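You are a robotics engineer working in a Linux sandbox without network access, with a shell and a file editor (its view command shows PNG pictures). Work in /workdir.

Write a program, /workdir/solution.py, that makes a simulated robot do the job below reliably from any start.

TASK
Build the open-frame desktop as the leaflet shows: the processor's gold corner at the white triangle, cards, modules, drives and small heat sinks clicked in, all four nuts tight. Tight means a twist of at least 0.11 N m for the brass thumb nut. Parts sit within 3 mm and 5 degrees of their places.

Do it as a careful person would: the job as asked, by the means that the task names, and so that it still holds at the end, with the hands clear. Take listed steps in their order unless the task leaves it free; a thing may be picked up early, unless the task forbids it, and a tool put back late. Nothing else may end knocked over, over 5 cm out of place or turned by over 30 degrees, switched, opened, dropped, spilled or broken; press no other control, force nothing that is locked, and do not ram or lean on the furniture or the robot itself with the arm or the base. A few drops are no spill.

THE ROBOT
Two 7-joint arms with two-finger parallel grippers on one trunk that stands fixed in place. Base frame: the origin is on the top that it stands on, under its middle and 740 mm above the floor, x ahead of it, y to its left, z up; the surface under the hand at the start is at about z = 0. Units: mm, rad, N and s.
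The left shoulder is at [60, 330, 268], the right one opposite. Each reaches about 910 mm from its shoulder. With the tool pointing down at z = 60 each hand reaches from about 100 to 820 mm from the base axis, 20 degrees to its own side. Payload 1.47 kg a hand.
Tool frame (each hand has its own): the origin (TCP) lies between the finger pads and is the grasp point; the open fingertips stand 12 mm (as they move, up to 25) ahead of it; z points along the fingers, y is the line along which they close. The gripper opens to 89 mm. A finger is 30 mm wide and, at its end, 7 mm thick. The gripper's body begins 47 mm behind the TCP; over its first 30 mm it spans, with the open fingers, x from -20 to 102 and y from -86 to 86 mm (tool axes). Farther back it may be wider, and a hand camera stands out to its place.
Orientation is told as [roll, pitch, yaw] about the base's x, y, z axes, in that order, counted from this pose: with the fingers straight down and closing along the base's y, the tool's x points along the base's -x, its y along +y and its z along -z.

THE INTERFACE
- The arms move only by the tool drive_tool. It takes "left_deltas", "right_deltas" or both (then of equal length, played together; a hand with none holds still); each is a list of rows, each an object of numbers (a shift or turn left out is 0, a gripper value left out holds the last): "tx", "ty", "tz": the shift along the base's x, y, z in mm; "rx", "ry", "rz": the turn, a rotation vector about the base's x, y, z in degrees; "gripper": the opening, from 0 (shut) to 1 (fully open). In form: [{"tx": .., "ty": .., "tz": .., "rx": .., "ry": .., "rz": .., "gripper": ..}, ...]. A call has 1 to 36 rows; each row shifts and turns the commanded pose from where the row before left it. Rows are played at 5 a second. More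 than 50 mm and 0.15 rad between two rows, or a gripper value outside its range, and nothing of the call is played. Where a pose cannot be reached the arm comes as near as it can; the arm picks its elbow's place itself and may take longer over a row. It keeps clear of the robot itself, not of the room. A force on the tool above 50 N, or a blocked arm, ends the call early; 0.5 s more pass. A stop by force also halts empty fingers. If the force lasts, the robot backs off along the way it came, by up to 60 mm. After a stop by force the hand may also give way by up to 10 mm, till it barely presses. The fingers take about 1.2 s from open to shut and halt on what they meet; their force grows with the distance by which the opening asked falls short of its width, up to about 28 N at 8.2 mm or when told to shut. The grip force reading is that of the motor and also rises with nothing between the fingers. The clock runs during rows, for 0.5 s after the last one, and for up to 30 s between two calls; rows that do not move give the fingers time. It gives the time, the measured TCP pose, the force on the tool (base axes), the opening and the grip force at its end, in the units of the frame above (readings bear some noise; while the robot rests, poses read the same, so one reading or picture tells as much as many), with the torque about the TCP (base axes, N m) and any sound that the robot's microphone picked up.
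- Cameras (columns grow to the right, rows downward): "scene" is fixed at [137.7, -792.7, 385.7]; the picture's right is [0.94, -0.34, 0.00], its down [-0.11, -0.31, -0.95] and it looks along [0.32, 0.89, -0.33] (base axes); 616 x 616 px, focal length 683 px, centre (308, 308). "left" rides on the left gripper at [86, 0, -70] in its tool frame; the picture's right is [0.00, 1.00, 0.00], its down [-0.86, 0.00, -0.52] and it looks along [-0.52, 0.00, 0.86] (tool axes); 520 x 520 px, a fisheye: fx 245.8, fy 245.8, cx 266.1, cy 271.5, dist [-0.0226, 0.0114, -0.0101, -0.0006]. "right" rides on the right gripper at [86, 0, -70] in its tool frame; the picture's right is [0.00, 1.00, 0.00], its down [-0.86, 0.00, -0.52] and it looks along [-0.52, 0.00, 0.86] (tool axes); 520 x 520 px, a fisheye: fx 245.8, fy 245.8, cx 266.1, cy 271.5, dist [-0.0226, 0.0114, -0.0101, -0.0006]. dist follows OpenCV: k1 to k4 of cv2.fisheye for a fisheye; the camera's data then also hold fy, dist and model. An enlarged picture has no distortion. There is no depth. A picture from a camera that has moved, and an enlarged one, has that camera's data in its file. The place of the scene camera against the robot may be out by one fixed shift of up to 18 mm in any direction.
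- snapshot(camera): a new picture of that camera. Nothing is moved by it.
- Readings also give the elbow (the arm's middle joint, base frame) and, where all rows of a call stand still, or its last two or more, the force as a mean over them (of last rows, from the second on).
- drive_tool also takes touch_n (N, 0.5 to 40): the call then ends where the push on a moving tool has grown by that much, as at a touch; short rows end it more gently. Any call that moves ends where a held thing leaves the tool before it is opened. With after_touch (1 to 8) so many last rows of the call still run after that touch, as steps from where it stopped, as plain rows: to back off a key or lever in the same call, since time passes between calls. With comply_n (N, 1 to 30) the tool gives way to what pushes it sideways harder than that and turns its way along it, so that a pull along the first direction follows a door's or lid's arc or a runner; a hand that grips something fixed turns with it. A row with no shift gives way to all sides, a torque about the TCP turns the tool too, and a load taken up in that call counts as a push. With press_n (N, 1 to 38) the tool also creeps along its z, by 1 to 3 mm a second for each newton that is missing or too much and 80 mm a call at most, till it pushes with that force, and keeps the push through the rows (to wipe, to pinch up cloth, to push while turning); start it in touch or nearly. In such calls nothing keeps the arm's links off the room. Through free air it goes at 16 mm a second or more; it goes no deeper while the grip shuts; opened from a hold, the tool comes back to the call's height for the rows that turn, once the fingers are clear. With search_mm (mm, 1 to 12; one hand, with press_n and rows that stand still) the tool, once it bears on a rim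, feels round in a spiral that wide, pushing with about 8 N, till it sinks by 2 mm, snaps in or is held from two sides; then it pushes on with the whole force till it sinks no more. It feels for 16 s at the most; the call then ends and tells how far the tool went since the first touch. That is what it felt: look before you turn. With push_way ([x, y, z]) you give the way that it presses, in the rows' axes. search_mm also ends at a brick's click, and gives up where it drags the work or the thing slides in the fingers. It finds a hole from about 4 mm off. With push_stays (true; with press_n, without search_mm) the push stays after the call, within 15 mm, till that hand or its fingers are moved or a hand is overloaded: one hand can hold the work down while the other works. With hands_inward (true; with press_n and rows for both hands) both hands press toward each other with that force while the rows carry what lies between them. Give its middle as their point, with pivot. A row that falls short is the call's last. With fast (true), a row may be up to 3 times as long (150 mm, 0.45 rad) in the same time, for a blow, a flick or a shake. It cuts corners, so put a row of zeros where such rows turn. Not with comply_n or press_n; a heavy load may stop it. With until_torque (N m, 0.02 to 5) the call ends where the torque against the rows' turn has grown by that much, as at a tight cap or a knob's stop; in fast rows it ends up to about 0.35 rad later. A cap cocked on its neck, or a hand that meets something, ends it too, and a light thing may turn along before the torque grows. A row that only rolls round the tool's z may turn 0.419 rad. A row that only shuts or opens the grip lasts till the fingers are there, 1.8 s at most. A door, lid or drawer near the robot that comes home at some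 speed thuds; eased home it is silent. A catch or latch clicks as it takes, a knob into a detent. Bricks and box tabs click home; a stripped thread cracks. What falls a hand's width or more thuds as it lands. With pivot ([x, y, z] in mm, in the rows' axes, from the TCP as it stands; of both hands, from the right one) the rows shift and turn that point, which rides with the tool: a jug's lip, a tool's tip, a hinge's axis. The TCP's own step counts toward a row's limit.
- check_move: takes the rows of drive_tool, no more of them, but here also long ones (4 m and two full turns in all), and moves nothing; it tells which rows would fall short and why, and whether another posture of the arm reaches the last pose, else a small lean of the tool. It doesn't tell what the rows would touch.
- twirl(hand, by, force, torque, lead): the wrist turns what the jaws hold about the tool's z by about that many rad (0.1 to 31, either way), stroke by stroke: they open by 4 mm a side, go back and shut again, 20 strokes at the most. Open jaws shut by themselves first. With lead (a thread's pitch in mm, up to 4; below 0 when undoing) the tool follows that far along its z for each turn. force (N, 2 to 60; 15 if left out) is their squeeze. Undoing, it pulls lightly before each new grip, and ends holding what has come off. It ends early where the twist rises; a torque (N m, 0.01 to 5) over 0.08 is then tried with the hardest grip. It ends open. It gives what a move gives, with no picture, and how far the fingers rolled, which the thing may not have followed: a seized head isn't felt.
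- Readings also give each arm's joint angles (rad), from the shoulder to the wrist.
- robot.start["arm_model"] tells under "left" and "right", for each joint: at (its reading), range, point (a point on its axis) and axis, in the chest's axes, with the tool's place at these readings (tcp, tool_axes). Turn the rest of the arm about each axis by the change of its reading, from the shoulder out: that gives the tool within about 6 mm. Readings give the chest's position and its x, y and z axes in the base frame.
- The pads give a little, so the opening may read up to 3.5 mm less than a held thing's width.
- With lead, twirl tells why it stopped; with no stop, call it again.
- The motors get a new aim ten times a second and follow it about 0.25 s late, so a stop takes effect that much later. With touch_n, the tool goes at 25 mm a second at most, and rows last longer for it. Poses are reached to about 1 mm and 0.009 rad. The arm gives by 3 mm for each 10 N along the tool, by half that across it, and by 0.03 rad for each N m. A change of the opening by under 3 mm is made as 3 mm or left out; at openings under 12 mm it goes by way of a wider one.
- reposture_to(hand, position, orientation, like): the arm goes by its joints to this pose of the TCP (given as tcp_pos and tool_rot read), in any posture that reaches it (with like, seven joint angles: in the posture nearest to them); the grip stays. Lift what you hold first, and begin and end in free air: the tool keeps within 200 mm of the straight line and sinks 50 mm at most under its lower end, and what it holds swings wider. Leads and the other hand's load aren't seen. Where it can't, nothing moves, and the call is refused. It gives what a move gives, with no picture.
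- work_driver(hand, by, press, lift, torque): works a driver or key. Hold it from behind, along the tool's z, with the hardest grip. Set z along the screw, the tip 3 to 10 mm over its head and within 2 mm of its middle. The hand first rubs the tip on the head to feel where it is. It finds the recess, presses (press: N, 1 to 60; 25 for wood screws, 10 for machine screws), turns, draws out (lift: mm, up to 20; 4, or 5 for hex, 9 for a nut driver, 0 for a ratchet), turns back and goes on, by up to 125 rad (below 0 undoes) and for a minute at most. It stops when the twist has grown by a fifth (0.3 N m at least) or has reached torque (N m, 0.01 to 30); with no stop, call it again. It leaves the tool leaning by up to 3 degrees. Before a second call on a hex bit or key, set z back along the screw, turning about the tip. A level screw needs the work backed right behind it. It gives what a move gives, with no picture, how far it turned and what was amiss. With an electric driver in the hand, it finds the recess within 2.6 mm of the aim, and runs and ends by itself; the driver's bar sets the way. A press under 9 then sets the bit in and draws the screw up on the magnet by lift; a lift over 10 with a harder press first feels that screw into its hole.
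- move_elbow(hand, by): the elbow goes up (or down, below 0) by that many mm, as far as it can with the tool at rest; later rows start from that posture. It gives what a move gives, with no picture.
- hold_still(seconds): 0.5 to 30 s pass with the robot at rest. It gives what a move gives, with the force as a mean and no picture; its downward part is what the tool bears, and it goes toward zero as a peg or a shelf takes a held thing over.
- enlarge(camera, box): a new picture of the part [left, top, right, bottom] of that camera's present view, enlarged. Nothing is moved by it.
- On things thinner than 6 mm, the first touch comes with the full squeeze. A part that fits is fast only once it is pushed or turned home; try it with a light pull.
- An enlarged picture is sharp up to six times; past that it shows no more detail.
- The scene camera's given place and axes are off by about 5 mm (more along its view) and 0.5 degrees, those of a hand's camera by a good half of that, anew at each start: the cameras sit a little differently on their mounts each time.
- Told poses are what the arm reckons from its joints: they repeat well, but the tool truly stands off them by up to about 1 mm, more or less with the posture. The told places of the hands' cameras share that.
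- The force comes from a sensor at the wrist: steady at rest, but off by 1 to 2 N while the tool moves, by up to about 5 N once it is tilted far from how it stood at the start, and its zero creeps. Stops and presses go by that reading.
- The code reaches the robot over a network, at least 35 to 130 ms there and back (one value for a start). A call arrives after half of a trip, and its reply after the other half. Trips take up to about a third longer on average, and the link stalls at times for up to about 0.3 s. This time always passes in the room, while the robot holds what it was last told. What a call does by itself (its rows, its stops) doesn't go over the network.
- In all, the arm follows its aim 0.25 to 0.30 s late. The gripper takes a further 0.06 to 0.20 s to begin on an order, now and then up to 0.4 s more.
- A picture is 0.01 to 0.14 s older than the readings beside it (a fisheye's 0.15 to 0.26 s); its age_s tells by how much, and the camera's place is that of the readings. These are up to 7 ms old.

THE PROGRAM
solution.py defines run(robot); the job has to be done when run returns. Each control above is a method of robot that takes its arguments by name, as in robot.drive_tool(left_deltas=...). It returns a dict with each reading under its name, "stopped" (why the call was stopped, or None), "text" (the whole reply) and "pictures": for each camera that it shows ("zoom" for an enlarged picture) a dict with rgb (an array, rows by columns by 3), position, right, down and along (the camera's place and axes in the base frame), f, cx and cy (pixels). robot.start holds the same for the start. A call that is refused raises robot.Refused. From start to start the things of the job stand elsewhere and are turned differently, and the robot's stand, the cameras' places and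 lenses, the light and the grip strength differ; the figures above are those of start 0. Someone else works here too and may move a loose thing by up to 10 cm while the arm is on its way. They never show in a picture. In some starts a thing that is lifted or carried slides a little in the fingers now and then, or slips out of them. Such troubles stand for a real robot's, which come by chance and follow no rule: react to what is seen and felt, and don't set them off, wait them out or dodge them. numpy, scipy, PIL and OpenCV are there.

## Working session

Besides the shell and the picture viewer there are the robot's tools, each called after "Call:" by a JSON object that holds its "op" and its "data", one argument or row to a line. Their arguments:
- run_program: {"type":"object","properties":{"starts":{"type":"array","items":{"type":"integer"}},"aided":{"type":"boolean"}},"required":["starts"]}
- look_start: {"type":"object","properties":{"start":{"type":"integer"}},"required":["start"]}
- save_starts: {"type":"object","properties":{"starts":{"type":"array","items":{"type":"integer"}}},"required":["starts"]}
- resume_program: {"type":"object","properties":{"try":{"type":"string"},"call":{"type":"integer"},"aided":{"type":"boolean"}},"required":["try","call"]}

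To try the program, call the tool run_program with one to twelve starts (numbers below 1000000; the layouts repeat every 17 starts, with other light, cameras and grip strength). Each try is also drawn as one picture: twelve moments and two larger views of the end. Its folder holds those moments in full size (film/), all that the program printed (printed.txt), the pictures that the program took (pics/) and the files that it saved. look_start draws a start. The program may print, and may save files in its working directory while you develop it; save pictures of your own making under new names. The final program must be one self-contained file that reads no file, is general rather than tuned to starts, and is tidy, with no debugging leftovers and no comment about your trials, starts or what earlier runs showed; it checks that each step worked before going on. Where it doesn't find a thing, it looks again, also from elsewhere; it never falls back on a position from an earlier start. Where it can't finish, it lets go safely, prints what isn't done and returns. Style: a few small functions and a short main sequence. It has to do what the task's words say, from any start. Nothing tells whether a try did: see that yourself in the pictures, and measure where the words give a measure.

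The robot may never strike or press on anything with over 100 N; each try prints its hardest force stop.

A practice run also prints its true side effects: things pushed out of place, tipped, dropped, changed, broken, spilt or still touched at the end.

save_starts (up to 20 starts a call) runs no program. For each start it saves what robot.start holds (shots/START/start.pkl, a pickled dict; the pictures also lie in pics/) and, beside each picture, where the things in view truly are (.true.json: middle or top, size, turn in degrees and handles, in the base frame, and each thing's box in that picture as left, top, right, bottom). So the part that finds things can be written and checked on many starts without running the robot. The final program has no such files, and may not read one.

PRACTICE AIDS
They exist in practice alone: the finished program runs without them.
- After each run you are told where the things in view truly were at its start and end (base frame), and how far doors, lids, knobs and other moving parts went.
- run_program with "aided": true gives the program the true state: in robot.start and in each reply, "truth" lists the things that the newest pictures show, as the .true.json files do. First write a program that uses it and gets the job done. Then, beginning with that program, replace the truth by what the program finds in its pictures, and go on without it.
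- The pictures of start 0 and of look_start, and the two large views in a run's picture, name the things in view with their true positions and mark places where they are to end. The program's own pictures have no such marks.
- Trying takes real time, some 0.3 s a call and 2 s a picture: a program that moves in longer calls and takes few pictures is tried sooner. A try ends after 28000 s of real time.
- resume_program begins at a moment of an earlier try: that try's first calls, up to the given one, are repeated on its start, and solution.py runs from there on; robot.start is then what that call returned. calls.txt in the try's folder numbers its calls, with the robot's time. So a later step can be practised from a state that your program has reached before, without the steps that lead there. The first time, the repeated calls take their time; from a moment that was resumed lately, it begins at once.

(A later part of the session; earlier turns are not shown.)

```bash
cd /workdir && cat src/d_arm.py src/e_robot.py
```

```text
# ---------------------------------------------------------------- the arms

OPEN = 89.0
TOOL_DOWN = pose(turn=np.pi * Y)
# The right arm's links when it stands straight up, from its foot: the joint that carries each, and its box.
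LINKS = [(0, (0, 0, 0, 0, -50, 270, 50)), (0, (-20, 20, -20, 20, -35, -30, 44)), (1, (-15, 15, -15, 85, 253, 283, 38)),
         (2, (-20, 20, 85, 95, 243, 392, 28)), (2, (-10, 10, -10, 85, 355, 390, 32)), (3, (0, 0, 0, 10, 400, 520, 44)),
         (3, (25, 70, -85, 45, 540, 578, 32)), (4, (-40, 45, -85, -80, 575, 665, 32)),
         (4, (-37, -13, -80, 12, 645, 665, 32)), (4, (-25, -25, 0, 0, 660, 770, 44)),
         (5, (-43, -7, -65, -50, 815, 922, 24)), (6, (-110, -13, -35, 33, 892, 915, 30)),
         (6, (-101, -101, 0, 0, 895, 985, 41)), (6, (-70, -70, 0, 0, 930, 940, 40))]
PALM = [(-5, 5, -33, 33, -100, -67, 20), (-7, 7, -22, 22, -125, -110, 30), (-58, -28, -18, 18, -131, -84),
        (0, 0, -20, 20, -165, -160, 38), (74, 102, -13, 13, -100, -62), (35, 80, -4, 4, -130, -90)]
TRUNK = [(0, 0, 0, 0, 0, 80, 48), (-110, 35, -15, 15, 110, 135, 15), (-70, -70, 0, 0, 100, 700, 30)]


def fingertip(gap):
    """How far the fingertips stand ahead of the TCP."""
    return np.sqrt(55 ** 2 - (gap / 2 - 9) ** 2) - 30


def finger_rows(gap):
    y, tip = gap / 2, fingertip(gap)
    rows = [(-15, 15, y, y + 7, tip - 40, tip), (-9, 9, y + 7, y + 14, tip - 45, tip - 11),
            (-15, 15, min(y + 3, 14), y + 18, -60, tip - 54), (-15, 15, y + 3, y + 18, tip - 54, tip - 40),
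            (-10, 10, y + 14, y + 33, tip - 72, tip - 50), (-8, 8, y + 25, y + 52 - gap / 9, -95, tip - 62)]
    return [(x0, x1, side * y0, side * y1, z0, z1) for x0, x1, y0, y1, z0, z1 in rows for side in (1, -1)]


def hand_boxes(gap, slack=0.0):
    """The room that the hand takes up as each finger opens by slack."""
    ends = np.array([finger_rows(gap), finger_rows(min(gap + 2 * slack, OPEN))]).reshape(2, -1, 3, 2)
    return Boxes.of(list(np.stack([ends.min((0, 3)), ends.max((0, 3))], -1).reshape(-1, 6)) + PALM)


def between_fingers(gap):
    return Boxes.of([(-15, 15, -gap / 2 - 1, gap / 2 + 1, fingertip(gap) - 40, fingertip(gap))])


@lru_cache(maxsize=8)
def hand_shape(gap):
    """The parts of the hand that its own camera sees."""
    return Shape([box("dark", *row) for row in finger_rows(gap)[:10] + [(-28, 28, -55, 55, -130, -45)]])


def downward(position, yaw):
    return pose(position, np.multiply.outer(yaw, Z)) @ TOOL_DOWN


class Kinematics:
    """One arm's joints and links, for stacks of joint angles."""

    def __init__(self, start, side):
        model = start["arm_model"][side]
        chest = pose_of_axes(start["chest position"], *start["chest axes"])
        self.limits = np.array(model["range"]).T
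        self.points, self.axes = placed(chest, np.array(model["point"])), turned(chest, unit(np.array(model["axis"])))
        self.zero, self.tcp = np.array(model["at"]), chest @ pose_of_axes(model["tcp"], *model["tool_axes"])
        self.foot = self.points[0] * [1, 1, 0]
        self.rolling = np.eye(7)[6] * (self.axes[6] @ self.tcp[:3, 2]).round()  # the joints' change as the tool rolls
        self.carriers = [joint for joint, _ in LINKS]
        self.links = Boxes.of(row for _, row in LINKS)
        self.links.poses[:, 1, 3] *= self.axes[0, 2].round()
        self.links = self.links.at(pose(self.foot))
        self.links.poses = inv(self.frames(np.zeros(7))[self.carriers]) @ self.links.poses

    def frames(self, joints):
        """How the foot and each of the seven links have moved."""
        moves = pose(turn=(joints - self.zero)[..., None] * self.axes)
        moves[..., :3, 3] = self.points - np.einsum("...nij,nj->...ni", moves[..., :3, :3], self.points)
        frames = [np.broadcast_to(np.eye(4), moves.shape[:-3] + (4, 4))]
        for joint in range(7):
            frames.append(frames[-1] @ moves[..., joint, :, :])
        return np.stack(frames, -3)

    def tool(self, joints):
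        return self.frames(joints)[..., 7, :, :] @ self.tcp

    def link_boxes(self, joints):
        return Boxes(self.frames(joints)[..., self.carriers, :, :] @ self.links.poses, self.links.half, self.links.radius)

    def solve(self, tools, joints, swivel=None, rounds=25):
        """Joint angles for the tool poses, from a first guess, and whether they reach them."""
        joints = np.array(np.broadcast_to(joints, tools.shape[:-2] + (7,)))
        weights = np.r_[np.full(3, 1 / 300), 1, 1, 1]
        for turn in range(rounds + 1):
            frames = self.frames(joints)
            tool = frames[..., 7, :, :] @ self.tcp
            error = step_between(tool, tools) * weights
            if turn == rounds:
                break
            axes = np.einsum("...nij,nj->...ni", frames[..., :7, :3, :3], self.axes)
            points = np.einsum("...nij,nj->...ni", frames[..., :7, :3, :3], self.points) + frames[..., :7, :3, 3]
            rates = np.concatenate([np.cross(axes, tool[..., None, :3, 3] - points), axes], -1) * weights
            inverse = rates @ inv(np.swapaxes(rates, -1, -2) @ rates + 2e-4 * np.eye(6))
            wish = np.zeros_like(joints)
            if swivel is not None and turn < rounds - 4:
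                wish[..., 2] = 0.7 * (swivel - joints[..., 2])
            step = wish + (inverse @ (error[..., None] - np.swapaxes(rates, -1, -2) @ wish[..., None]))[..., 0]
            joints = joints + step / np.maximum(1, np.abs(step[..., :6]).max(-1, keepdims=True) / 0.5)
            joints[..., :6] = np.clip(joints[..., :6], self.limits[0, :6] + 0.06, self.limits[1, :6] - 0.06)
        if swivel is not None:
            joints[..., 6] = (joints[..., 6] + np.pi) % (2 * np.pi) - np.pi
        inside = (np.abs(joints[..., 6]) < self.limits[1, 6] - 0.1) & (joints[..., 3] > 0.4)
        return joints, inside & (np.abs(error).max(-1) < 1e-3)

    def guess(self, tools, swivel, twist):
        """A first guess of the joint angles, with the elbow up."""
        wrist = backed(tools, 240)[..., :3, 3] - self.foot
        bearing = np.arctan2(wrist[..., 1], wrist[..., 0]) * self.axes[0, 2]
        joints = np.tile([0, 0, swivel, 1.9, twist, 1.2, 0], bearing.shape + (1,))
        joints[..., 0] = bearing - swivel
        joints[..., 6] = turn_of(inv(self.tool(joints)) @ tools)[..., 2] * self.rolling[6]
        return joints
POSTURES = [(0, 0), (0.6, 0), (-0.6, 0), (0, 1.5), (0, -1.5), (1.1, 0), (-1.1, 0)]  # elbow swivel, wrist twist
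PARKED = np.array([0, -0.8, 0, 1.7, 0, 1.65, 0])
NO_BOXES = Boxes.of([])


def strain(joints):
    """How awkward postures are."""
    return (np.abs(joints[..., 2]) + np.abs(joints[..., 4]) + np.abs(joints[..., 6]) / 2) / 4 + 0.15 / np.abs(joints[..., 5])


class Arm(Kinematics):
    """One arm: its readings, its hand camera and its moves."""

    def __init__(self, robot, side):
        super().__init__(robot.start, side)
        self.robot, self.side = robot, side
        self.other, self.held, self.held_gap, self.clicks = None, None, 0.0, 0
        self.read(robot.start)
        self.aim = self.place
        self.mount = np.eye(4)  # the camera's true pose in its told one
        self.tint = tint_of(robot.start["pictures"][side]["rgb"][:345])
        self.first_view = self.view_of(robot.start["pictures"][side])

    def read(self, reply):
        self.joints, self.gap = np.array(reply[self.side + "_joint angles"]), reply[self.side + "_finger_gap"]
        turn = Rotation.from_euler("xyz", reply[self.side + "_tool_rot"]).as_rotvec()
        self.place = pose(reply[self.side + "_tcp_pos"], turn) @ TOOL_DOWN
        self.force = np.array(reply[self.side + "_contact_force"])

    def call(self, control, **arguments):
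        try:
            reply = getattr(self.robot, control)(**arguments)
        except self.robot.Refused as refusal:
            raise Refusal(f"{control} was refused: {refusal}") from None
        self.read(reply)
        self.other.read(reply)
        self.clicks += "snap" in reply.get("heard", "")
        if reply["stopped"] or control == "twirl" or "press_n" in arguments:
            self.aim = self.place
        for arm in (self, self.other):
            if arm.held and arm.gap < arm.held_gap / 2:
                raise Trouble(f"the {arm.lose().name} slipped out of the fingers")
        return reply

    def lose(self):
        """Takes note that the held part now lies somewhere below the hand."""
        part, self.held = self.held, None
        part.put(raised(part.place, -part.outline()[:, 2].min()))
        part.strayed = True
        return part

    def hand(self):
        """The hand and what it holds, in the tool's axes."""
        return hand_boxes(self.gap) + (self.held.body.at(self.held.local) if self.held else NO_BOXES)

    def boxes(self, joints):
        return self.link_boxes(joints) + hand_boxes(self.gap).at(self.tool(joints))

    def room_for(self, joints, hand, scene):
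        """The clearance of the arm, and of a hand on it, from the scene and from the arm itself."""
        links, hand = self.link_boxes(joints), hand.at(self.tool(joints))
        upper, fore = links[:5], links[10:]
        return np.minimum.reduce([links[2:].clearance(scene) - 8, hand.clearance(scene),
                                  (hand + fore).clearance(upper) - 8, hand.clearance(links[5:10]) - 8])

    def postures(self, stops, hand, scene, margin):
        """For each of many ways, a posture at its first stop from which the tool gets to the others; and whether there is one."""
        joints, found = np.zeros((len(stops[0]), 7)), np.zeros(len(stops[0]), bool)
        for swivel, twist in POSTURES:
            left = np.flatnonzero(~found)
            for k, tools in enumerate(stops):
                if len(left) and k == 0:
                    bent, reached = self.solve(tools[left], self.guess(tools[left], swivel, twist), swivel)
                    joints[left] = bent
                elif len(left):
                    bent, reached = self.solve(tools[left], joints[left], rounds=8)
                if len(left):
                    left = left[reached][self.room_for(bent[reached], NO_BOXES if k else hand, scene) >= (0 if k else margin)]
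            found[left] = True
        return joints, found

    def route(self, goal, scene):
        """Postures by way of which the arm gets to the goal without touching anything."""
        hand, ends = self.hand(), np.array([self.joints, goal])
        margin = min(20, self.room_for(ends, hand, scene).min() - 1.5)

        def free(a, b):
            steps = np.linspace(a, b, 2 + int(np.abs(b - a).max() / 0.04))
            return self.room_for(steps, hand, scene).min() >= margin

        def detours(end, spread):
            shifts = np.array([(0, 0, 0), (0, 0, 50), (0, 0, 110), (0, 0, 190)] * 3, float)
            shifts[4:] += RNG.normal(0, spread, (8, 3))
            vias, reached = self.solve(pose(shifts) @ self.tool(end), end, rounds=10)
            return [end] + [via for via in vias[1:][reached[1:]] if free(end, via)]

        if free(*ends):
            return [goal]
        for spread in (40, 80, 120, 120):
            pairs = itertools.product(detours(ends[0], spread), detours(ends[1], spread))
            for a, b in sorted(pairs, key=lambda vias: np.abs(np.diff([ends[0], *vias, goal], axis=0)).sum())[1:50]:
                if free(a, b):
                    return [via for via in (a, b) if np.abs(via - ends).max(1).min() > 1e-6] + [goal]
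        raise Trouble(f"there is no free way for the {self.side} arm")

    def travel(self, goal, scene):
        if np.abs(goal - self.joints).max() > 0.04:
            for joints in self.route(goal, scene):
                self.swing(joints)

    def swing(self, goal, splits=3):
        """Goes straight by the joints: in stages, where the tool would stray far or the robot refuses the whole way."""
        tools = self.tool(np.linspace(self.joints, goal, 13))
        path, chord = tools[:, :3, 3], np.linspace(*tools[[0, -1], :3, 3], 13)
        reply = None
        if not splits or np.linalg.norm(path - chord, axis=1).max() < 120 and path[:, 2].min() > chord[:, 2].min() - 35:
            turn = Rotation.from_matrix((tools[-1] @ inv(TOOL_DOWN))[:3, :3]).as_euler("xyz")
            with contextlib.suppress(Refusal) if splits else contextlib.nullcontext():
                reply = self.call("reposture_to", hand=self.side, position=path[-1].tolist(), orientation=turn.tolist(), like=goal.tolist())
        if reply is None:
            self.swing((self.joints + goal) / 2, splits - 1)
            self.swing(goal, splits - 1)
        elif reply["stopped"]:
            raise Trouble(reply["stopped"])
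        else:
            self.aim = tools[-1]

    def drive(self, rows, **options):
        return self.call("drive_tool", **{self.side + "_deltas": rows}, **options)

    def slide(self, goal, speed=150, **options):
        """Takes the tool along a straight line. Tells whether it got there."""
        step = step_between(self.aim, goal)
        count = int(np.clip(np.ceil(max(np.linalg.norm(step[:3]) * 5 / speed, np.linalg.norm(step[3:]) / 0.12)), 1, 36))
        row = dict(zip(("tx", "ty", "tz", "rx", "ry", "rz"), (np.r_[step[:3], step[3:] / DEG] / count).tolist()))
        self.aim = goal
        return not self.drive([row] * count, **options)["stopped"]

    def lower(self, depth, speed=12):
        """Lowers the hand till it touches something. Tells whether it did."""
        return not self.slide(raised(self.aim, -depth), speed, touch_n=4)

    def press(self, force):
        """Pushes straight down in small steps, till something clicks, gives way or bears the force; then eases off."""
        clicks, start, idle = self.clicks, self.place, self.force
        for _ in range(18):
            push, drift = self.force - idle, step_between(start, self.place)[:3]
            if self.clicks > clicks or push[2] > force - 1.5 or drift[2] < -3:
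                break
            step = np.r_[np.clip(0.1 * push[:2] - 0.7 * drift[:2], -1, 1), -min(2 + push[2] / 4, 4, 0.4 * (force - push[2]))]
            self.slide(pose(step) @ self.aim)
        self.slide(self.place, speed=30)

    def rock(self, point, turn):
        """Pushes down while the tool turns about a point: to one side, to the other and back."""
        rows = [dict(zip(("rx", "ry", "rz"), (way * turn / DEG / 4).tolist())) for way in np.repeat((0, 1, -1, -1, 1), 4)]
        self.drive(rows, press_n=12, push_way=[0, 0, -1], pivot=(point - self.place[:3, 3]).tolist())

    def open_to(self, gap):
        self.drive([{"gripper": float(np.clip(gap / OPEN, 0, 1))}])

    def view_of(self, picture):
        return View(picture, self.mount, self.tint, [(hand_shape(round(self.gap)), self.place)])

    def look_at(self, points, widest=170):
        """An enlarged picture that holds the points."""
        self.call("hold_still", seconds=0.5)
        pixels = pixels_of(self.first_view.lens, placed(inv(self.place @ CAMERA_IN_TOOL @ self.mount), points)).clip(60, 460)
        middle, half = (pixels.max(0) + pixels.min(0)) / 2, np.clip(np.ptp(pixels, axis=0).max() / 2, 42, widest)
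        box = np.r_[middle - half, middle + half].clip(20, 500)
        return self.view_of(self.robot.enlarge(camera=self.side, box=box.tolist())["pictures"]["zoom"])

    def viewpoint(self, target, distance, scene, unlike=(), heading=None):
        """A posture from which the camera sees the target from above, if possible from a new side."""
        count = 160
        lean, bearing = 40 * DEG * RNG.random(count), 2 * np.pi * RNG.random(count)
        sights = pose(turn=lean[:, None] * np.c_[np.cos(bearing), np.sin(bearing), np.zeros(count)])
        yaw = 2 * np.pi * RNG.random(count) if heading is None else heading + RNG.normal(0, 0.2, count)
        cameras = pose(target) @ sights @ backed(downward(np.zeros(3), yaw), distance) @ pose(turn=np.pi / 2 * Z)
        tools = cameras @ pose(turn=-16 * DEG * X) @ inv(CAMERA_IN_TOOL)
        joints, found = self.postures([tools], self.hand(), scene, 20)
        ray = Boxes.of([(0, 0, 0, 0, 60, distance - 130, 12)]).at(cameras)
        found &= np.minimum(ray.clearance(scene), ray.clearance(self.link_boxes(joints)) - 15) > 0
        cost = 2 * lean + 0.3 * np.abs(joints - self.joints).max(1) + np.abs(joints[:, 2]) / 2
        for view in unlike:
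            cost += 4 * np.maximum(0, 0.55 - np.arccos(unit(target - view.camera[:3, 3]) @ cameras[:, :3, 2].T * 0.9999))
        if not found.any():
            raise Trouble(f"the {self.side} camera has no view of {np.round(target)}")
        return joints[np.argmin(np.where(found, cost, np.inf))]
```

```bash
cd /workdir && cat src/f_models.py src/g_parts.py
```

```text
# ---------------------------------------------------------------- the things of the job
# The frame's x points to the drive bays and its y to the ports. A part's origin is the middle of what goes into its seat.

#<FRAME
BOARD = 20
SOCKET = np.array([-3, 25])
STUDS = list(itertools.product((-25, 25), repeat=2))
# Colour, middle, size and height above the board.
SLOTS = {"memory 1": ("black", -66, 25, 7, 138.5, 7), "memory 2": ("black", 60, 25, 7, 138.5, 7),
         "graphics": ("blue", -118, 35, 7.1, 89.6, 10), "network": ("white", -162, 35, 7.1, 39.6, 10),
         "power": ("white", 56, -88, 15.6, 56.6, 10), "flash": ("black", -78, -88, 6.8, 25.5, 6.5),
         "coin": ("black", -142, -88, 8.7, 25.5, 10), "chipset": ("grey", -4, -88, 27.8, 27.8, 2.5),
         "regulator": ("grey", -3, 80, 49.8, 9.8, 2.3)}
BAYS = {"orange": (131, -30), "teal": (131, 15), "purple": (131, 60)}
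FRAME = ([box("white", -175, 175, -130, 130, 0, 10), block("green", -48, 0, 244, 244, BOARD - 1.6, BOARD),
          block("black", *SOCKET, 43, 43, BOARD, BOARD + 3.8), block("gold", *SOCKET, 32.1, 32.1, BOARD, BOARD + 4),
          box("black", 92, 170, -46, 76, 10, 12), box("steel", -168, -104, 103, 111, BOARD, BOARD + 11.5)]
         + [block(colour, x, y, x_size, y_size, BOARD, BOARD + top) for colour, x, y, x_size, y_size, top in SLOTS.values()]
         + [block("black", x, y, 76.5, 16, 12, 38.4) for x, y in BAYS.values()]
         + [box("steel", x0, x1, 104, 124, BOARD, BOARD + top) for x0, x1, top in
            ((-78, -61, 28), (-56, -40, 16), (-34, -4, 12), (2, 20, 30), (27, 42, 16))]
         + [block("black", x, y, size, size, BOARD, BOARD + 0.5) for x, y, size in
            ((-134, 60, 8), (-134, 30, 10), (-110, -85, 14), (-42, -65, 8), (-42, -105, 10))])
FRAME_BODY = bounds(FRAME) + Boxes.of([(x, x, y, y, BOARD, 78, 2.5) for x, y in SOCKET + STUDS]
                                      + [(-110, -90, -60, 95, BOARD, BOARD + 8), (-40, 40, -60, -30, BOARD, BOARD + 8)])
#>
#<LEAFLET
LEAFLET = [prism("white", [(0, 0), (262, 150), (0, 150)], -212, 212, 1)]
LEAFLET_BODY = Boxes.of([(0, 80, -215, 215, -40, 302, 6)]).at(pose(turn=np.arctan2(150, 262) * Y))
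#>
#<PARTS_RACK
DRIVE_HOLDERS = {"orange": (132, 40, 8), "teal": (132, 85, 8), "purple": (132, -5, 8)}
MEMORY_HOLDERS = {"memory 2": (44, 0, 8), "memory 1": (0, 0, 8)}
PARTS_RACK = ([box("grey", -58, 179, -29, 109, 0, 8), block("grey", 0, 0, 22, 22, 8, 18), block("grey", 55, 70, 15.6, 56.6, 8, 18),
               block("grey", 10, 75, 13, 23, 8, 28), block("grey", -35, 74, 8.7, 25.5, 8, 18)]
              + [block("grey", x, y, 76.5, 16, 8, 30) for x, y, _ in DRIVE_HOLDERS.values()])
#>
#<CARD_RACK
CARD_RACK = ([box("grey", -119, 68, -83.5, 83.5, 0, 8), block("grey", -54.4, -10, 7, 89.6, 8, 17.5),
              block("grey", -101.4, -11.4, 7, 39.6, 8, 17.5), block("grey", -101, 53, 12, 11, 8, 18),
              block("grey", -101.4, -38, 8, 8, 8, 45)] + [block("grey", x, -63, 3, 8, 8, 45) for x in (-57, -37)]
             + [block("grey", x, 0, 7, 138.5, 8, 14) for x in (0, 44)]
             + [block("grey", x, y, 13, 8, 8, 35) for x in (0, 44) for y in (-62, 62)])
#>
#<PROCESSOR
PROCESSOR = [block("green", 0, 0, P(37.5), P(37.5), 0, P(1.6)), block("grey", 0, 0, P(31.2), P(31.2), 1.6, 4.9),
             prism("gold", [(P(-14.4), P(-14.4)), (0, P(-14.4)), (P(-14.4), 0)], 4.9, 5)]
#>
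#<CHIPSET_SINK
CHIPSET_SINK = ([block("black", 0, 0, 34, 34, 0, 2), block("brass", 0, 0, 34, 34, 2, 13.9)]
                + [block("gold", x, y, 3, 3, 13.9, 14) for x, y in itertools.product(np.linspace(-15.5, 15.5, 7), repeat=2)])
#>
#<REGULATOR_SINK
REGULATOR_SINK = ([block("black", 0, 0, 56, 16, 0, P(5.3))]
                  + [block("black", x, y, 3, 3, 5, 22) for x in np.linspace(-26.5, 26.5, 11) for y in (-6.5, 0, 6.5)])
#>
#<COOLER
PINS = [*itertools.product(np.linspace(-28.5, 28.5, 13), np.linspace(-17.5, 17.5, 8)),
        *itertools.product(np.linspace(-17.5, 17.5, 8), (-28.5, -23, 23, 28.5))]
COOLER = ([block("grey", 0, 0, 60, 60, 0, 5), block("steel", 0, 0, 60, 38, 5, 25.9), block("steel", 0, 0, 38, 60, 5, 25.9)]
          + [block("white", x, y, 2.9, 2.9, 25.9, 26) for x, y in PINS] + [rod("black", x, y, 2.3, 5, 5.1) for x, y in STUDS])
#>
#<FAN
FAN = ([block("dark", 0, 0, 60, 60, 0, 15), rod("steel", 0, 0, 28.5, 15, 15.05), rod("white", 0, 0, 12.3, 15, 15.1)]
       + [rod("black", x, y, 2.3, 15, 15.1) for x, y in STUDS])
#>
#<NUT
NUT = [rod("ochre", 0, 0, P(4.5), 0, 3), rod("ochre", 0, 0, P(8.6), P(3), 11), rod("any", 0, 0, P(2.1), 11, 11.1)]
#>
#<MEMORY
MEMORY = [block("black", 0, 0, 1.4, 133, 0, 8), block("red", 0, 0, P(6.5), P(132), 8, P(36))]
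#>
#<POWER
POWER = ([block("white", 0, 0, P(10), P(51), 0, P(12)), block("yellow", 0, 0, 1.6, P(51.8), 12, P(41.8))]
         + [block("dark", 0, y * 17, P(12.6), P(10.5), P(28.3), P(39.5)) for y in (-1, 0, 1)]
         + [rod("any", y * 17, P(20), P(3.8), -6.5, 6.5, 0) for y in (-1, 0, 1)])
#>
#<FLASH
FLASH = [block("black", 0, 0, 1.4, 20, 0, 8), block("blue", 0, 0, P(6.2), P(22.8), 8, P(44))]
#>
#<COIN
COIN = [rod("grey", 0, 10, 10, -1.6, 1.6, 0)]
#>
#<NETWORK
BRACKET = [box("steel", -2.7, 15.2, 82, 83, 10, 72), box("steel", -2.7, 15.2, 83, 92.5, 71, 72)]
NETWORK = BRACKET + [block("gold", 0, 0, 1.7, 32, 1.2, 5.4), block("green", 0, 0, 1.6, 33.8, 0, 10),
                     box("green", -0.8, 0.8, -30, 82, 10, 62), box("black", 0.8, 9.8, 0, 24, 24, 48),
                     box("grey", 0.8, 14, 60.5, 82, 18, 34), box("grey", 0.8, 14, 60.5, 82, 40, 56)]
GRAPHICS = BRACKET + [block("gold", 0, 0, 1.7, 82, 1.2, 5.4), block("black", 0, 0, 1.6, 83.8, 0, 10),
                      box("black", -0.8, 0.8, -66, 82, 10, 62), box("dark", 0.8, 14.6, -62, 70, 12.3, 59.7),
                      box("grey", 0.8, 8, -62, 70, 59.7, 60), rod("steel", 2, 36, 22.3, 14.6, 14.7, 0),
                      rod("dark", 2, 36, 9.8, 14.6, 14.8, 0)]
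#>
#<DRIVE
DRIVE_CAP = [(89.5, 34.3), (104.5, 34.3), (106, 32.9), (106, -32.9), (104.5, -34.3), (89.5, -34.3)]


def drive(colour):
    return [block("dark", 0, 0, 70, 9.6, 0, 91), block("white", 0, 0, 59, 9.8, 31, 67), block(colour, 0, 0, 59, 9.8, 67, 82),
            prism(colour, DRIVE_CAP, -5.8, 5.8, 1)]
#>
class Thing:
    """Something on the table. It may rest on, or be held by, a base that it moves with."""

    def __init__(self, name, solids, body=None):
        self.name, self.shape, self.body = name, Shape(solids), bounds(solids) if body is None else body
        self.base = self.local = None
        self.strayed = False

    def put(self, place, base=None):
        self.base, self.local = base, place if base is None else inv(base.place) @ place

    @property
    def place(self):
        return self.local if self.base is None else self.base.place @ self.local

    @property
    def sight(self):
        return self.shape, self.place

    @property
    def middle(self):
        return placed(self.place, self.shape.middle)

    def outline(self, margin=0.0):
        """The corners of a box round the thing."""
        return placed(self.place, np.array(list(itertools.product(*zip(self.shape.low - margin, self.shape.high + margin)))))


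UPRIGHT = np.eye(4)
ON_EITHER_FACE = [pose(turn=side * np.pi / 2 * Y) for side in (1, -1)]
ON_A_FACE = ON_EITHER_FACE[:1]
ON_ITS_SIDE = [pose(turn=np.pi / 2 * X)]
TUMBLED = [UPRIGHT] + ON_EITHER_FACE + [pose(turn=quarters * np.pi / 2 * X) for quarters in (1, 2, 3)]
SLACK = 4.0  # how far each open finger stands off what it is to grip


@dataclass
class Grips:
    """Ways to hold a part: the tool's poses in the part's axes, the widths between the fingers, and how poor each is."""
    tools: np.ndarray
    widths: np.ndarray
    costs: np.ndarray

    def __getitem__(self, which):
        return Grips(self.tools[which], self.widths[which], self.costs[which])

    def clearance(self, place, scene, slack=SLACK, spare=0.0):
        gaps = np.zeros(len(self.widths))
        for width in np.unique(self.widths):
            same = self.widths == width
            gaps[same] = hand_boxes(width + 2 * spare, slack).at(place @ self.tools[same]).clearance(scene, 5)
        return gaps


def grips_on(pinch, middle):
    """The tool's pose, the width and the cost of many grips on two opposite faces."""
    axis, low, high = pinch[0], np.array(pinch[1::2]), np.array(pinch[2::2])
    (closing, u, v), size, centre = np.roll(np.eye(3), -axis, 0), high - low, (low + high) / 2
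    shares = np.linspace(-0.5, 0.5, 21)
    face = (shares[:, None, None] * u + shares[:, None] * v).reshape(-1, 3) * size
    for angle, offset in itertools.product(np.arange(0, 360, 15) * DEG, np.arange(-56, 57, 8)):
        z = np.cos(angle) * u + np.sin(angle) * v
        x = np.cross(closing, z)
        under = face[np.abs(face @ x - offset) < 15]
        for depth in (3, 6, 8, 11, 15, 22, 30) if len(under) > 40 else ():
            tip = (under @ z).min() + depth
            touched = under[under @ z < tip]
            spread = np.sqrt(touched.var(0).sum()) + 0.1
            lever = np.linalg.norm(np.cross(centre + touched.mean(0) - middle, closing))
            cost = (8 + lever) / (6 * spread) + 2 / depth + abs(touched.mean(0) @ x - offset) / 15
            if cost < 3:
                for side in (1, -1):
                    origin = centre + offset * x + (tip - fingertip(size[axis])) * z
                    yield pose_of_axes(origin, side * x, side * closing, z), size[axis], cost


class Part(Thing):
    """A thing to be built in.

    seat is its place on the frame, where it fits in so many turns about the upright and goes in by depth.
    pinches are boxes whose opposite faces the fingers may grip: the axis across them, then x0, x1, y0, y1, z0, z1.
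    It may be lying in those rests, or be at home: on that rack, at that place.
    """
    most_lean = 50 * DEG  # of the hand that sets it in
    roll = 0.0  # by which that hand then turns
    spins = np.eye(4)[None]  # the turns of a round part about its axis

    def __init__(self, name, solids, seat, turns, depth, pinches, lying=(), home=None, clicks=True):
        super().__init__(name, solids)
        self.equals = (turns_about(Z, turns)[:, None] @ self.spins).reshape(-1, 4, 4)
        self.seats = pose(seat) @ self.equals
        self.depth, self.pinches, self.lying, self.home, self.clicks = depth, pinches, list(lying), home, clicks
        self.stretch = 0.003 + 0.5 / self.shape.radius
        self.done = False

    @property
    def entered(self):
        """The height above its seat under which the part is surely past the rim."""
        return max(1.5, self.depth / 3)

    @property
    def holder(self):
        return self.home[0].place @ pose(self.home[1])

    @cached_property
    def lookalikes(self):
        """The turns about its middle after which the part fills the same room, but is not the same."""
        size, middle, turns = self.shape.high - self.shape.low, self.shape.middle, [np.eye(4)]
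        for turn in pose(turn=Rotation.create_group("O").as_rotvec()):
            same = any(np.allclose(turn[:3, :3], (known @ equal)[:3, :3], atol=0.01) for known in turns for equal in self.equals)
            if np.allclose(np.abs(turned(turn, size)), size, atol=1) and not same:
                turns.append(turn)
        return [pose(middle) @ turn @ pose(-middle) for turn in turns[1:]]

    @cached_property
    def grips(self):
        found = []
        for pinch in self.pinches:
            grips = Grips(*map(np.array, zip(*grips_on(pinch, self.shape.skin[0].mean(0)))))
            grips = grips[grips.clearance(np.eye(4), self.body, spare=0.6) > 0.2]
            is_round = self.spins[-1, pinch[0], pinch[0]] < 0.99
            found += [(spin @ grips.tools, grips.widths, grips.costs) for spin in self.spins[:6 if is_round else 1]]
        return Grips(*map(np.concatenate, zip(*found)))

    def marked(self, place, view):
        """The place, turned so that the part's mark lies on the one in the view."""
        return place


class Processor(Part):
    def marked(self, place, view):
        places = place @ turns_about(Z, 4)
        spots = view.pixels(placed(places, ring((-9.8, -9.8, 5), 1.8)))
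        gold = likeness(view.colours(spots), list(COLOURS).index("gold")).mean(1) * (placed(inv(place), view.camera[:3, 3])[2] > 20)
        return places[np.argmax(gold + [0.1, 0, 0, 0])]


class Nut(Part):
    most_lean, roll, entered, spins = 5 * DEG, np.pi, 7.0, turns_about(Z, 12)


class Coin(Part):
    spins = pose(10 * Z) @ turns_about(X, 12) @ pose(-10 * Z)


class Rack(Thing):
    """A rack, which is known by the coloured parts that stand in it."""

    def __init__(self, name, solids, stock):
        super().__init__(name, solids)
        stock = [solid for solids, holder in stock for solid in moved(solids, pose(holder))]
        self.stock, self.stocked = Shape(stock), Shape(solids + stock)


def slot(name, height=BOARD + 4):
    return (*SLOTS[name][1:3], height)


def across(axes, x, y, z0, z1):
    return [("xyz".index(axis), -x, x, -y, y, z0, z1) for axis in axes]


BRACKET_PINCH = (2, -2.7, 15.2, 76, 83, 10, 72)


def leaflet_steps(parts_rack, card_rack):
    """The parts, step by step as the leaflet has them."""
    return [
        [Processor("processor", PROCESSOR, (*SOCKET, BOARD + 5), 1, 4,
                   across("xy", 15.3, 15.3, 1.6, 4.9) + across("xy", 18.75, 18.75, 0, 1.6) + across("z", 15.3, 15.3, 0, 4.9),
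                   home=(parts_rack, (0, 0, 18)), clicks=False)],
        [Part("chipset heat sink", CHIPSET_SINK, slot("chipset", BOARD + 2), 4, 3, across("xyz", 17, 17, 0, 14)),
         Part("regulator heat sink", REGULATOR_SINK, slot("regulator", BOARD + 2), 2, 3, across("xyz", 28, 8, 0, 22), ON_ITS_SIDE)],
        [Part("processor cooler", COOLER, (*SOCKET, BOARD + 10), 2, 50, across("xyz", 30, 30, 0, 26), clicks=False)],
        [Part("cooler fan", FAN, (*SOCKET, BOARD + 36), 4, 24, across("xyz", 30, 30, 0, 15), clicks=False)],
        [Nut("thumb nut", NUT, (*(SOCKET + stud), BOARD + 51), 1, 9, across("x", 8.8, 8.8, 3, 11) + across("z", 7, 7, 0, 11),
             clicks=False) for stud in STUDS],
        [Part("memory stick", MEMORY, slot(name), 2, 3, [(0, -3.3, 3.3, -66, 66, 8, 36), (2, -0.7, 0.7, -66, 66, 0, 36)],
              ON_A_FACE, (card_rack, holder)) for name, holder in MEMORY_HOLDERS.items()],
        [Part("power module", POWER, slot("power"), 2, 6,
              [(0, -6.5, 6.5, -22, 22, 16, 39.5), (1, -0.8, 0.8, -26, 26, 12, 42), (1, -5, 5, -25.5, 25.5, 0, 12),
               (2, -5, 5, -26, 26, 0, 42)], ON_A_FACE, (parts_rack, (55, 70, 8))),
         Part("flash module", FLASH, slot("flash"), 2, 3.5, across("xy", 3.1, 11.4, 8, 44) + across("z", 3.1, 10, 0, 44), ON_A_FACE, (parts_rack, (10, 75, 8))),
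         Coin("coin cell", COIN, slot("coin"), 2, 6, across("x", 1.6, 7, 3, 17) + across("y", 1.6, 10, 7, 13),
              ON_A_FACE, (parts_rack, (-35, 74, 8)))],
        [Part("network card", NETWORK, slot("network"), 1, 6,
              [(0, -0.8, 0.8, -30, 60, 10, 62), (0, -0.8, 9.8, 0, 24, 24, 48), (1, 0.8, 9.8, 0, 24, 24, 48),
               (2, 0.8, 9.8, 0, 24, 24, 48), (2, -0.8, 0.8, 20, 80, 10, 62), (2, -0.8, 0.8, -15, 15, 0, 62),
               (1, -0.8, 0.8, -17, 17, 0, 10), (2, 0.8, 14, 60.5, 82, 18, 56), (1, 0.8, 14, 60.5, 83, 18, 56),
               BRACKET_PINCH], ON_EITHER_FACE, (card_rack, (-101.3, -11.2, 8))),
         Part("graphics card", GRAPHICS, slot("graphics"), 1, 6,
              [(0, -0.8, 14.6, -62, 70, 12, 60), (2, -0.8, 0.8, -40, 40, 0, 62), (2, 0.8, 14.6, -62, 70, 12.3, 60),
               (2, -0.8, 0.8, 44, 80, 10, 62), BRACKET_PINCH], ON_EITHER_FACE, (card_rack, (-54.3, -10, 8)))],
        [Part(colour + " disk drive", drive(colour), (*BAYS[colour], 18), 2, 20.5,
              [(1, -35, 35, -5.8, 5.8, 60, 106), (0, -34.8, 34.8, -5, 5, 20, 106)], ON_ITS_SIDE, (parts_rack, holder))
         for colour, holder in DRIVE_HOLDERS.items()]]
```

```bash
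cd /workdir && cat src/h_bench.py src/i_find.py src/j_plan.py
```

```text
# ---------------------------------------------------------------- the bench

class Bench:
    """The two arms, the room and the things in it."""

    def __init__(self, robot):
        self.arms = left, right = Arm(robot, "left"), Arm(robot, "right")
        left.other, right.other = right, left
        self.frame, self.leaflet = Thing("frame", FRAME, FRAME_BODY), Thing("leaflet", LEAFLET, LEAFLET_BODY)
        self.racks = (Rack("parts rack", PARTS_RACK, [(drive(colour), holder) for colour, holder in DRIVE_HOLDERS.items()]),
                      Rack("card rack", CARD_RACK, [(MEMORY, holder) for holder in MEMORY_HOLDERS.values()]))
        self.steps = leaflet_steps(*self.racks)
        self.parts = [part for step in self.steps for part in step]
        self.set_walls(680, table_edge([left.first_view], 1, 420) - 8)
        self.unknown = Boxes.of([(150, 900, -900, 900, 0, 115), (500, 900, -300, 500, 0, 270), (-200, 150, -900, 900, 0, 60)])

    def set_walls(self, back, left):
        self.back, self.left = back, left
        self.room = Boxes.of(TRUNK + [(-400, 1000, -900, 900, -200, 0), (back, 1000, -900, 900, 0, 1200),
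                                      (-400, 1000, left, 1000, 0, 1200), (-400, 130, left - 25, left, 260, 1200)])
        self.walls = Shape([box("grey", back, 1200, -1200, 1200, -1, 800), box("grey", -1200, 1200, left, 1200, -1, 800),
                            box("grey", -1200, -40, -1200, 1200, -1, 0), rod("grey", 0, 0, 52, 0, 150)]
                           + [rod("white", *arm.foot[:2], 66, 0, 150) for arm in self.arms]), np.eye(4)

    def found(self, *without):
        things = self.frame, self.leaflet, *self.racks, *self.parts
        return [thing for thing in things if thing.local is not None and thing not in without]

    def sights(self, *without):
        return [thing.sight for thing in self.found(*without)]

    def bodies(self, *without):
        return sum((thing.body.at(thing.place) for thing in self.found(*without)), self.room)

    def scene(self, arm, *without, parked=False):
        """All that the arm must keep clear of, with the other arm where it is or parked."""
        return self.bodies(arm.held, *without) + self.unknown + arm.other.boxes(PARKED if parked else arm.other.joints)

    def park(self, arm):
        arm.travel(PARKED, self.scene(arm))

    def go(self, arm, joints):
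        """Takes an arm to a posture, with the other one out of the way."""
        self.park(arm.other)
        arm.travel(joints, self.scene(arm))

    def look(self, points, distance, unlike=(), heading=None, arms=None):
        """A view of the points, by the nearest arm that can get one."""
        target = points.mean(0)
        for arm in arms or sorted(self.arms, key=lambda arm: np.linalg.norm(arm.foot - target)):
            with contextlib.suppress(Trouble):
                self.go(arm, arm.viewpoint(target, distance, self.scene(arm, parked=True), unlike, heading))
                return arm.look_at(points)
        raise Trouble(f"no camera gets a view of {np.round(target)}")
# ---------------------------------------------------------------- finding things

WHOLE_TABLE = np.array([330, 110]), 600
SURE = 0.24  # the quality of a fit from which on a thing counts as seen


def sweep(bench):
    """Views of the whole table."""
    views = []
    for y, x in itertools.product(np.linspace(bench.left - 110, -330, 5), (130, 320, 510)):
        with contextlib.suppress(Trouble):
            views.append(bench.look(ring((x, y, 0), 175), 400))
    return views


def views_round(bench, points, distance, count):
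    """Views of the points from different sides."""
    views = []
    for _ in range(count):
        views.append(bench.look(points, distance, views))
    return views


def search(bench, thing, views, around, radius):
    """The most likely place of a thing near around, and its quality."""
    if isinstance(thing, Rack):
        known, middle = bench.sights(thing, *bench.parts) + [bench.walls], thing.stock.middle
        return best_of(fit(thing.stocked, place @ pose(middle, turn * Z) @ pose(-middle), showing(views, placed(place, middle)),
                           np.array([3, 3, 0.3, 0.003, 0.003, 0.04]), known, finest=0.35) for turn in (0, np.pi)
                       for place, _ in Hunt(thing.stock, views, around, radius + 60, known).finds(UPRIGHT, floors=(8, 8))[:3])
    if not isinstance(thing, Part):
        known, spin = ([bench.frame.sight], 0.25) if thing is bench.leaflet else ([], np.pi)
        return best_of(Hunt(thing.shape, views, around, radius, known).finds(UPRIGHT, spin=spin)[0] for _ in range(2))
    return (search_strayed if thing.strayed else search_part)(bench, thing, views, around, radius)


def search_part(bench, part, views, around, radius):
    """Tries the places where a part should be, and then the ways in which it may stand or lie near around."""
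    solid, finds = bench.bodies(part, *bench.parts), []
    hunt = Hunt(part.shape, views, around, radius, bench.sights(part, *bench.racks) + [bench.walls], [rack.sight for rack in bench.racks],
                credit=lambda places: np.clip(1.8 + part.body.at(places).clearance(solid, 0) / 5, 0.2, 1))

    def tried(place, spread):
        return fit(part.shape, place, showing(views, placed(place, part.shape.middle)), np.array(spread), hunt.others)

    if part.local is not None and radius < 50:
        finds.append(tried(part.place, [2, 2, 1, 0.03, 0.03, 0.04]))
    if part.home and np.linalg.norm(part.holder[:2, 3] - around[:2]) < 1.5 * radius:
        finds.append(refit(tried, part.holder, [1.2, 1.2, 0.4, 0.005, 0.005, 0.01], [1.2, 1.2, 0.4, 0.08, 0.08, 0.02]))
        if finds[-1][1] > SURE:
            return finds[-1]
    on_rack = part.home is not None
    finds.append(hunt.finds(UPRIGHT, 0.15 * on_rack, (0, 9 * on_rack), np.pi if on_rack else np.pi / len(part.seats))[0])
    finds += [hunt.finds(rest, 0.3 * on_rack, (0, 9 * on_rack))[0] for rest in part.lying]
    return best_of(finds)


def search_strayed(bench, part, views, around, radius):
    """Looks for a part that has fallen, in any position and on top of anything."""
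    under = bench.sights(part)
    hunt = Hunt(part.shape, views, around, radius, [bench.walls], under, relief_of(under, around, radius + 2 * part.shape.radius))
    floors = -min(part.shape.radius / 3, 20), 6
    finds = [hunt.finds(rest, lean, floors, count=3)[0] for rest in TUMBLED for lean in (0.3, 1.6)]
    finds.append(hunt.fitted(part.place, [5, 5, 5, 0.1, 0.1, 0.1]))
    best = best_of(finds)[0]
    return best_of(finds + [hunt.fitted(best @ turn, [2, 2, 2, 0.04, 0.04, 0.04]) for turn in part.lookalikes])


def locate(bench, thing):
    """Finds a thing from close by: where it was last seen, else round there, else anywhere on the table."""
    last, best = thing.middle, ((thing.place, 0.0), [])
    for attempt, reach in enumerate((150, 200, 600, 600) if thing.strayed else (0, 150, 600, 600)):
        with contextlib.suppress(Trouble):
            if reach > 300:
                thing.strayed |= attempt == 3
                thing.put(search(bench, thing, sweep(bench), *WHOLE_TABLE)[0])
            elif reach:
                thing.put(search(bench, thing, views_round(bench, ring(last, 170), 400, 2 + thing.strayed), last, reach)[0])
            views = views_round(bench, thing.outline(14), max(260, 190 + thing.shape.radius), 2 + thing.strayed)
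            best = max(best, (search(bench, thing, views, thing.middle, 22), views), key=lambda found: found[0][1])
        (place, quality), views = best
        if quality > SURE - 0.025 * attempt:
            thing.put(place)
            return views
    thing.put(place)
    raise Trouble(f"the {thing.name} was not found")


def calibrate(bench, arm):
    """Finds how the arm's camera sits on its mount, from views of the frame with the hand turned four ways."""
    frame = bench.frame
    middle = placed(frame.place, np.array([-45.0, 0, BOARD]))
    bearing = np.arctan2(*(middle - arm.foot)[1::-1])
    views = []
    for heading in (50, 135, 225, 310):
        with contextlib.suppress(Trouble):
            views.append(bench.look(ring(middle, 135), 280, heading=bearing + heading * DEG, arms=[arm]))
    if len(views) < 2:
        return 0.0
    place, quality = fit(frame.shape, frame.place, views, np.array([5, 5, 0.5, 0.002, 0.002, 0.02]),
                         mount_spread=np.array([3, 3, 3, 0.005, 0.005, 0.005]))
    if quality > 0.2:
        frame.put(place)
    else:
        arm.mount[:] = np.eye(4)
    return quality


def find_parts(bench, views):
    """Finds the parts, big ones first. Doubtful ones are looked for again among the rest."""
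    doubtful = {part: (None, -1) for part in sorted(bench.parts, key=lambda part: -part.shape.radius)}
    for needed in (0.32, 0.3, 0.25, -1):
        for part in list(doubtful):
            part.strayed = needed < 0
            doubtful[part] = best_of([doubtful[part], search(bench, part, views, *WHOLE_TABLE)])
            if doubtful[part][1] > needed:
                part.put(doubtful.pop(part)[0])


def survey(bench):
    """Calibrates the cameras, and finds the walls and every thing."""
    views = [arm.first_view for arm in bench.arms]
    bench.frame.put(search(bench, bench.frame, views, np.array([330, 130]), 200)[0])
    for arm in bench.arms:
        if calibrate(bench, arm) < 0.2:
            locate(bench, bench.frame)
            calibrate(bench, arm)
    leaflet = search(bench, bench.leaflet, views, np.array([620, 100]), 200)
    bench.leaflet.put(leaflet[0])
    bench.unknown = bench.unknown[[0, 2]]
    views = sweep(bench)
    bench.leaflet.put(best_of([leaflet, search(bench, bench.leaflet, views, bench.leaflet.middle, 120)])[0])
    bench.set_walls(table_edge(views, 0, bench.leaflet.place[0, 3] + 120), table_edge(views, 1, bench.left - 40) + 6)
    for rack in bench.racks:
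        rack.put(search(bench, rack, views, *WHOLE_TABLE)[0])
        views += locate(bench, rack)
    find_parts(bench, views)
    bench.unknown = Boxes.of([(195, 400, -40, 200, 0, 60)]).at(bench.racks[0].place)
# ---------------------------------------------------------------- choosing grips

APPROACH = 65.0  # how far short of a grip the hand stops to look
LIFT = 60.0
HOVER = 40.0  # how far above its seat's mouth a part stops
HANDOVER = 3.0  # the cost of passing a part to the other hand


def kinds_of(tools, costs):
    """The usable grips from the cheapest on, the cheapest one of each way of turning the hand, and each grip's way."""
    order = np.argsort(costs)[:np.isfinite(costs).sum()]
    _, firsts, kinds = np.unique(tools[order, :3, :3].round(2) + 0, axis=0, return_index=True, return_inverse=True)
    return order, order[firsts], kinds.ravel()


def usable(bench, arm, part, grips, place, stops_of, most_lean, roll=0.0):
    """The cost of each grip with the part at a place, infinite where the arm cannot use it, and the postures to arrive in."""
    scene, tools = bench.scene(arm, part, parked=True), place @ grips.tools
    lean = np.arccos(np.clip(-tools[:, 2, 2], -1, 1))
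    upright, gaps, joints = (lean < most_lean) & np.isfinite(grips.costs), np.zeros(len(tools)), np.zeros((len(tools), 7))
    gaps[upright] = grips[upright].clearance(place, scene)
    costs = np.where(gaps > 0.8, grips.costs + 1.5 / np.maximum(gaps, 0.8) + 3 * (lean / most_lean) ** 1.5, np.inf)
    order, firsts, kinds = kinds_of(tools, costs)
    if len(order):
        postures, found = arm.postures(stops_of(tools[firsts]), hand_boxes(30), scene, 5)
        halfway = postures + roll / 2 * arm.rolling
        costs[order] += np.where(found, strain(halfway) + roll * halfway[:, 6] ** 2, np.inf)[kinds]
        joints[order] = postures[kinds]
    return Grips(grips.tools, grips.widths, costs), joints


def at_pick(bench, arm, part, grips):
    return usable(bench, arm, part, grips, part.place, lambda tools: [backed(tools, APPROACH), tools, raised(tools, LIFT)], 80 * DEG)


def at_seat(bench, arm, part, grips):
    """The cost of setting the part in with each grip, the best of its seats for that, and the postures to arrive in."""
    def stops(tools):
        return [raised(tools, part.depth + HOVER), tools, backed(tools, APPROACH)]

    options = [usable(bench, arm, part, grips, bench.frame.place @ seat, stops, part.most_lean, part.roll) for seat in part.seats]
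    costs, joints = np.array([option.costs for option, _ in options]), np.array([joints for _, joints in options])
    costs += np.linalg.norm(placed(part.equals[:, None] @ grips.tools, 15 * Z)[..., :2], axis=-1) / 30
    best = costs.argmin(0)
    return costs.min(0), part.seats[best], joints[best, np.arange(len(best))]


def handed_on(part, grips):
    """The part's grips with the cost of taking it over from one of the given grips, and from which."""
    firsts = kinds_of(grips.tools, grips.costs)[1]
    givers = firsts[np.argsort(grips.costs[firsts] + RNG.random(len(firsts)))[:30]]
    costs = np.full((len(givers), len(part.grips.costs)), np.inf)
    for row, giver in zip(costs, givers):
        apart = part.grips.tools[:, :3, 2] @ grips.tools[giver, :3, 2] < 0.3
        gaps = part.grips[apart].clearance(np.eye(4), hand_boxes(grips.widths[giver], SLACK).at(grips.tools[giver]))
        row[apart] = np.where(gaps > 2, grips.costs[giver] + HANDOVER + 4 / np.maximum(gaps, 2), np.inf)
    return Grips(part.grips.tools, part.grips.widths, part.grips.costs + costs.min(0)), givers[costs.argmin(0)]


def choose(bench, part, options):
    """From pairs of an arm and its possible grips: the best arm, and the grips by which the part goes from hand to hand."""
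    best, least = None, np.inf
    stages = [(arm, [grips], []) for arm, grips in options]
    for first, layers, links in stages:
        if np.isfinite(layers[-1].costs).any():
            costs = at_seat(bench, first.other if len(links) % 2 else first, part, layers[-1])[0]
            if costs.min() < least:
                chain = [np.argmin(costs + 0.1 * RNG.random(len(costs)))]
                for link in links[::-1]:
                    chain.insert(0, link[chain[0]])
                best, least = (first, [layer[[k]] for layer, k in zip(layers, chain)]), costs.min()
            if len(links) < 2 and layers[-1].costs.min() + HANDOVER + 2 < least:
                takers, link = handed_on(part, layers[-1])
                stages.append((first, layers + [takers], links + [link]))
    if best is None:
        raise Trouble(f"no grip gets the {part.name} into its place")
    return best


def meeting(bench, giver, part, grip):
    """Postures of both arms in which the giver shows the part, and the other hand stands ready for the grip."""
    taker, count = giver.other, 3000
    places = pose(RNG.uniform((220, -150, 130), (450, 200, 320), (count, 3)), Rotation.random(count, RNG).as_rotvec())
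    gives, takes = places @ inv(part.local), places @ grip.tools[0]
    natural = sum(tools[:, :3, 2] @ unit(np.array([100, -arm.foot[1], -400])) for arm, tools in ((giver, gives), (taker, takes)))
    chosen = np.argsort(-natural)[:120]
    gives, takes, scene = gives[chosen], takes[chosen], bench.scene(giver, parked=True)
    give_joints, given = giver.postures([gives, backed(gives, APPROACH)], giver.hand(), scene, 20)
    take_joints, taken = taker.postures([backed(takes, APPROACH), takes], hand_boxes(grip.widths[0], SLACK),
                                        bench.scene(taker, part, parked=True), 20)
    closed = taker.solve(takes, take_joints, rounds=8)[0]
    room = np.minimum(giver.boxes(give_joints).clearance(taker.link_boxes(closed)),
                      giver.link_boxes(give_joints).clearance(taker.boxes(closed)))
    costs = np.where(given & taken & (room > 15), strain(give_joints) + strain(take_joints) + places[chosen, 2, 3] / 200, np.inf)
    if np.isinf(costs.min()):
        raise Trouble(f"the hands cannot meet at the {part.name}")
    return give_joints[costs.argmin()], take_joints[costs.argmin()]
```

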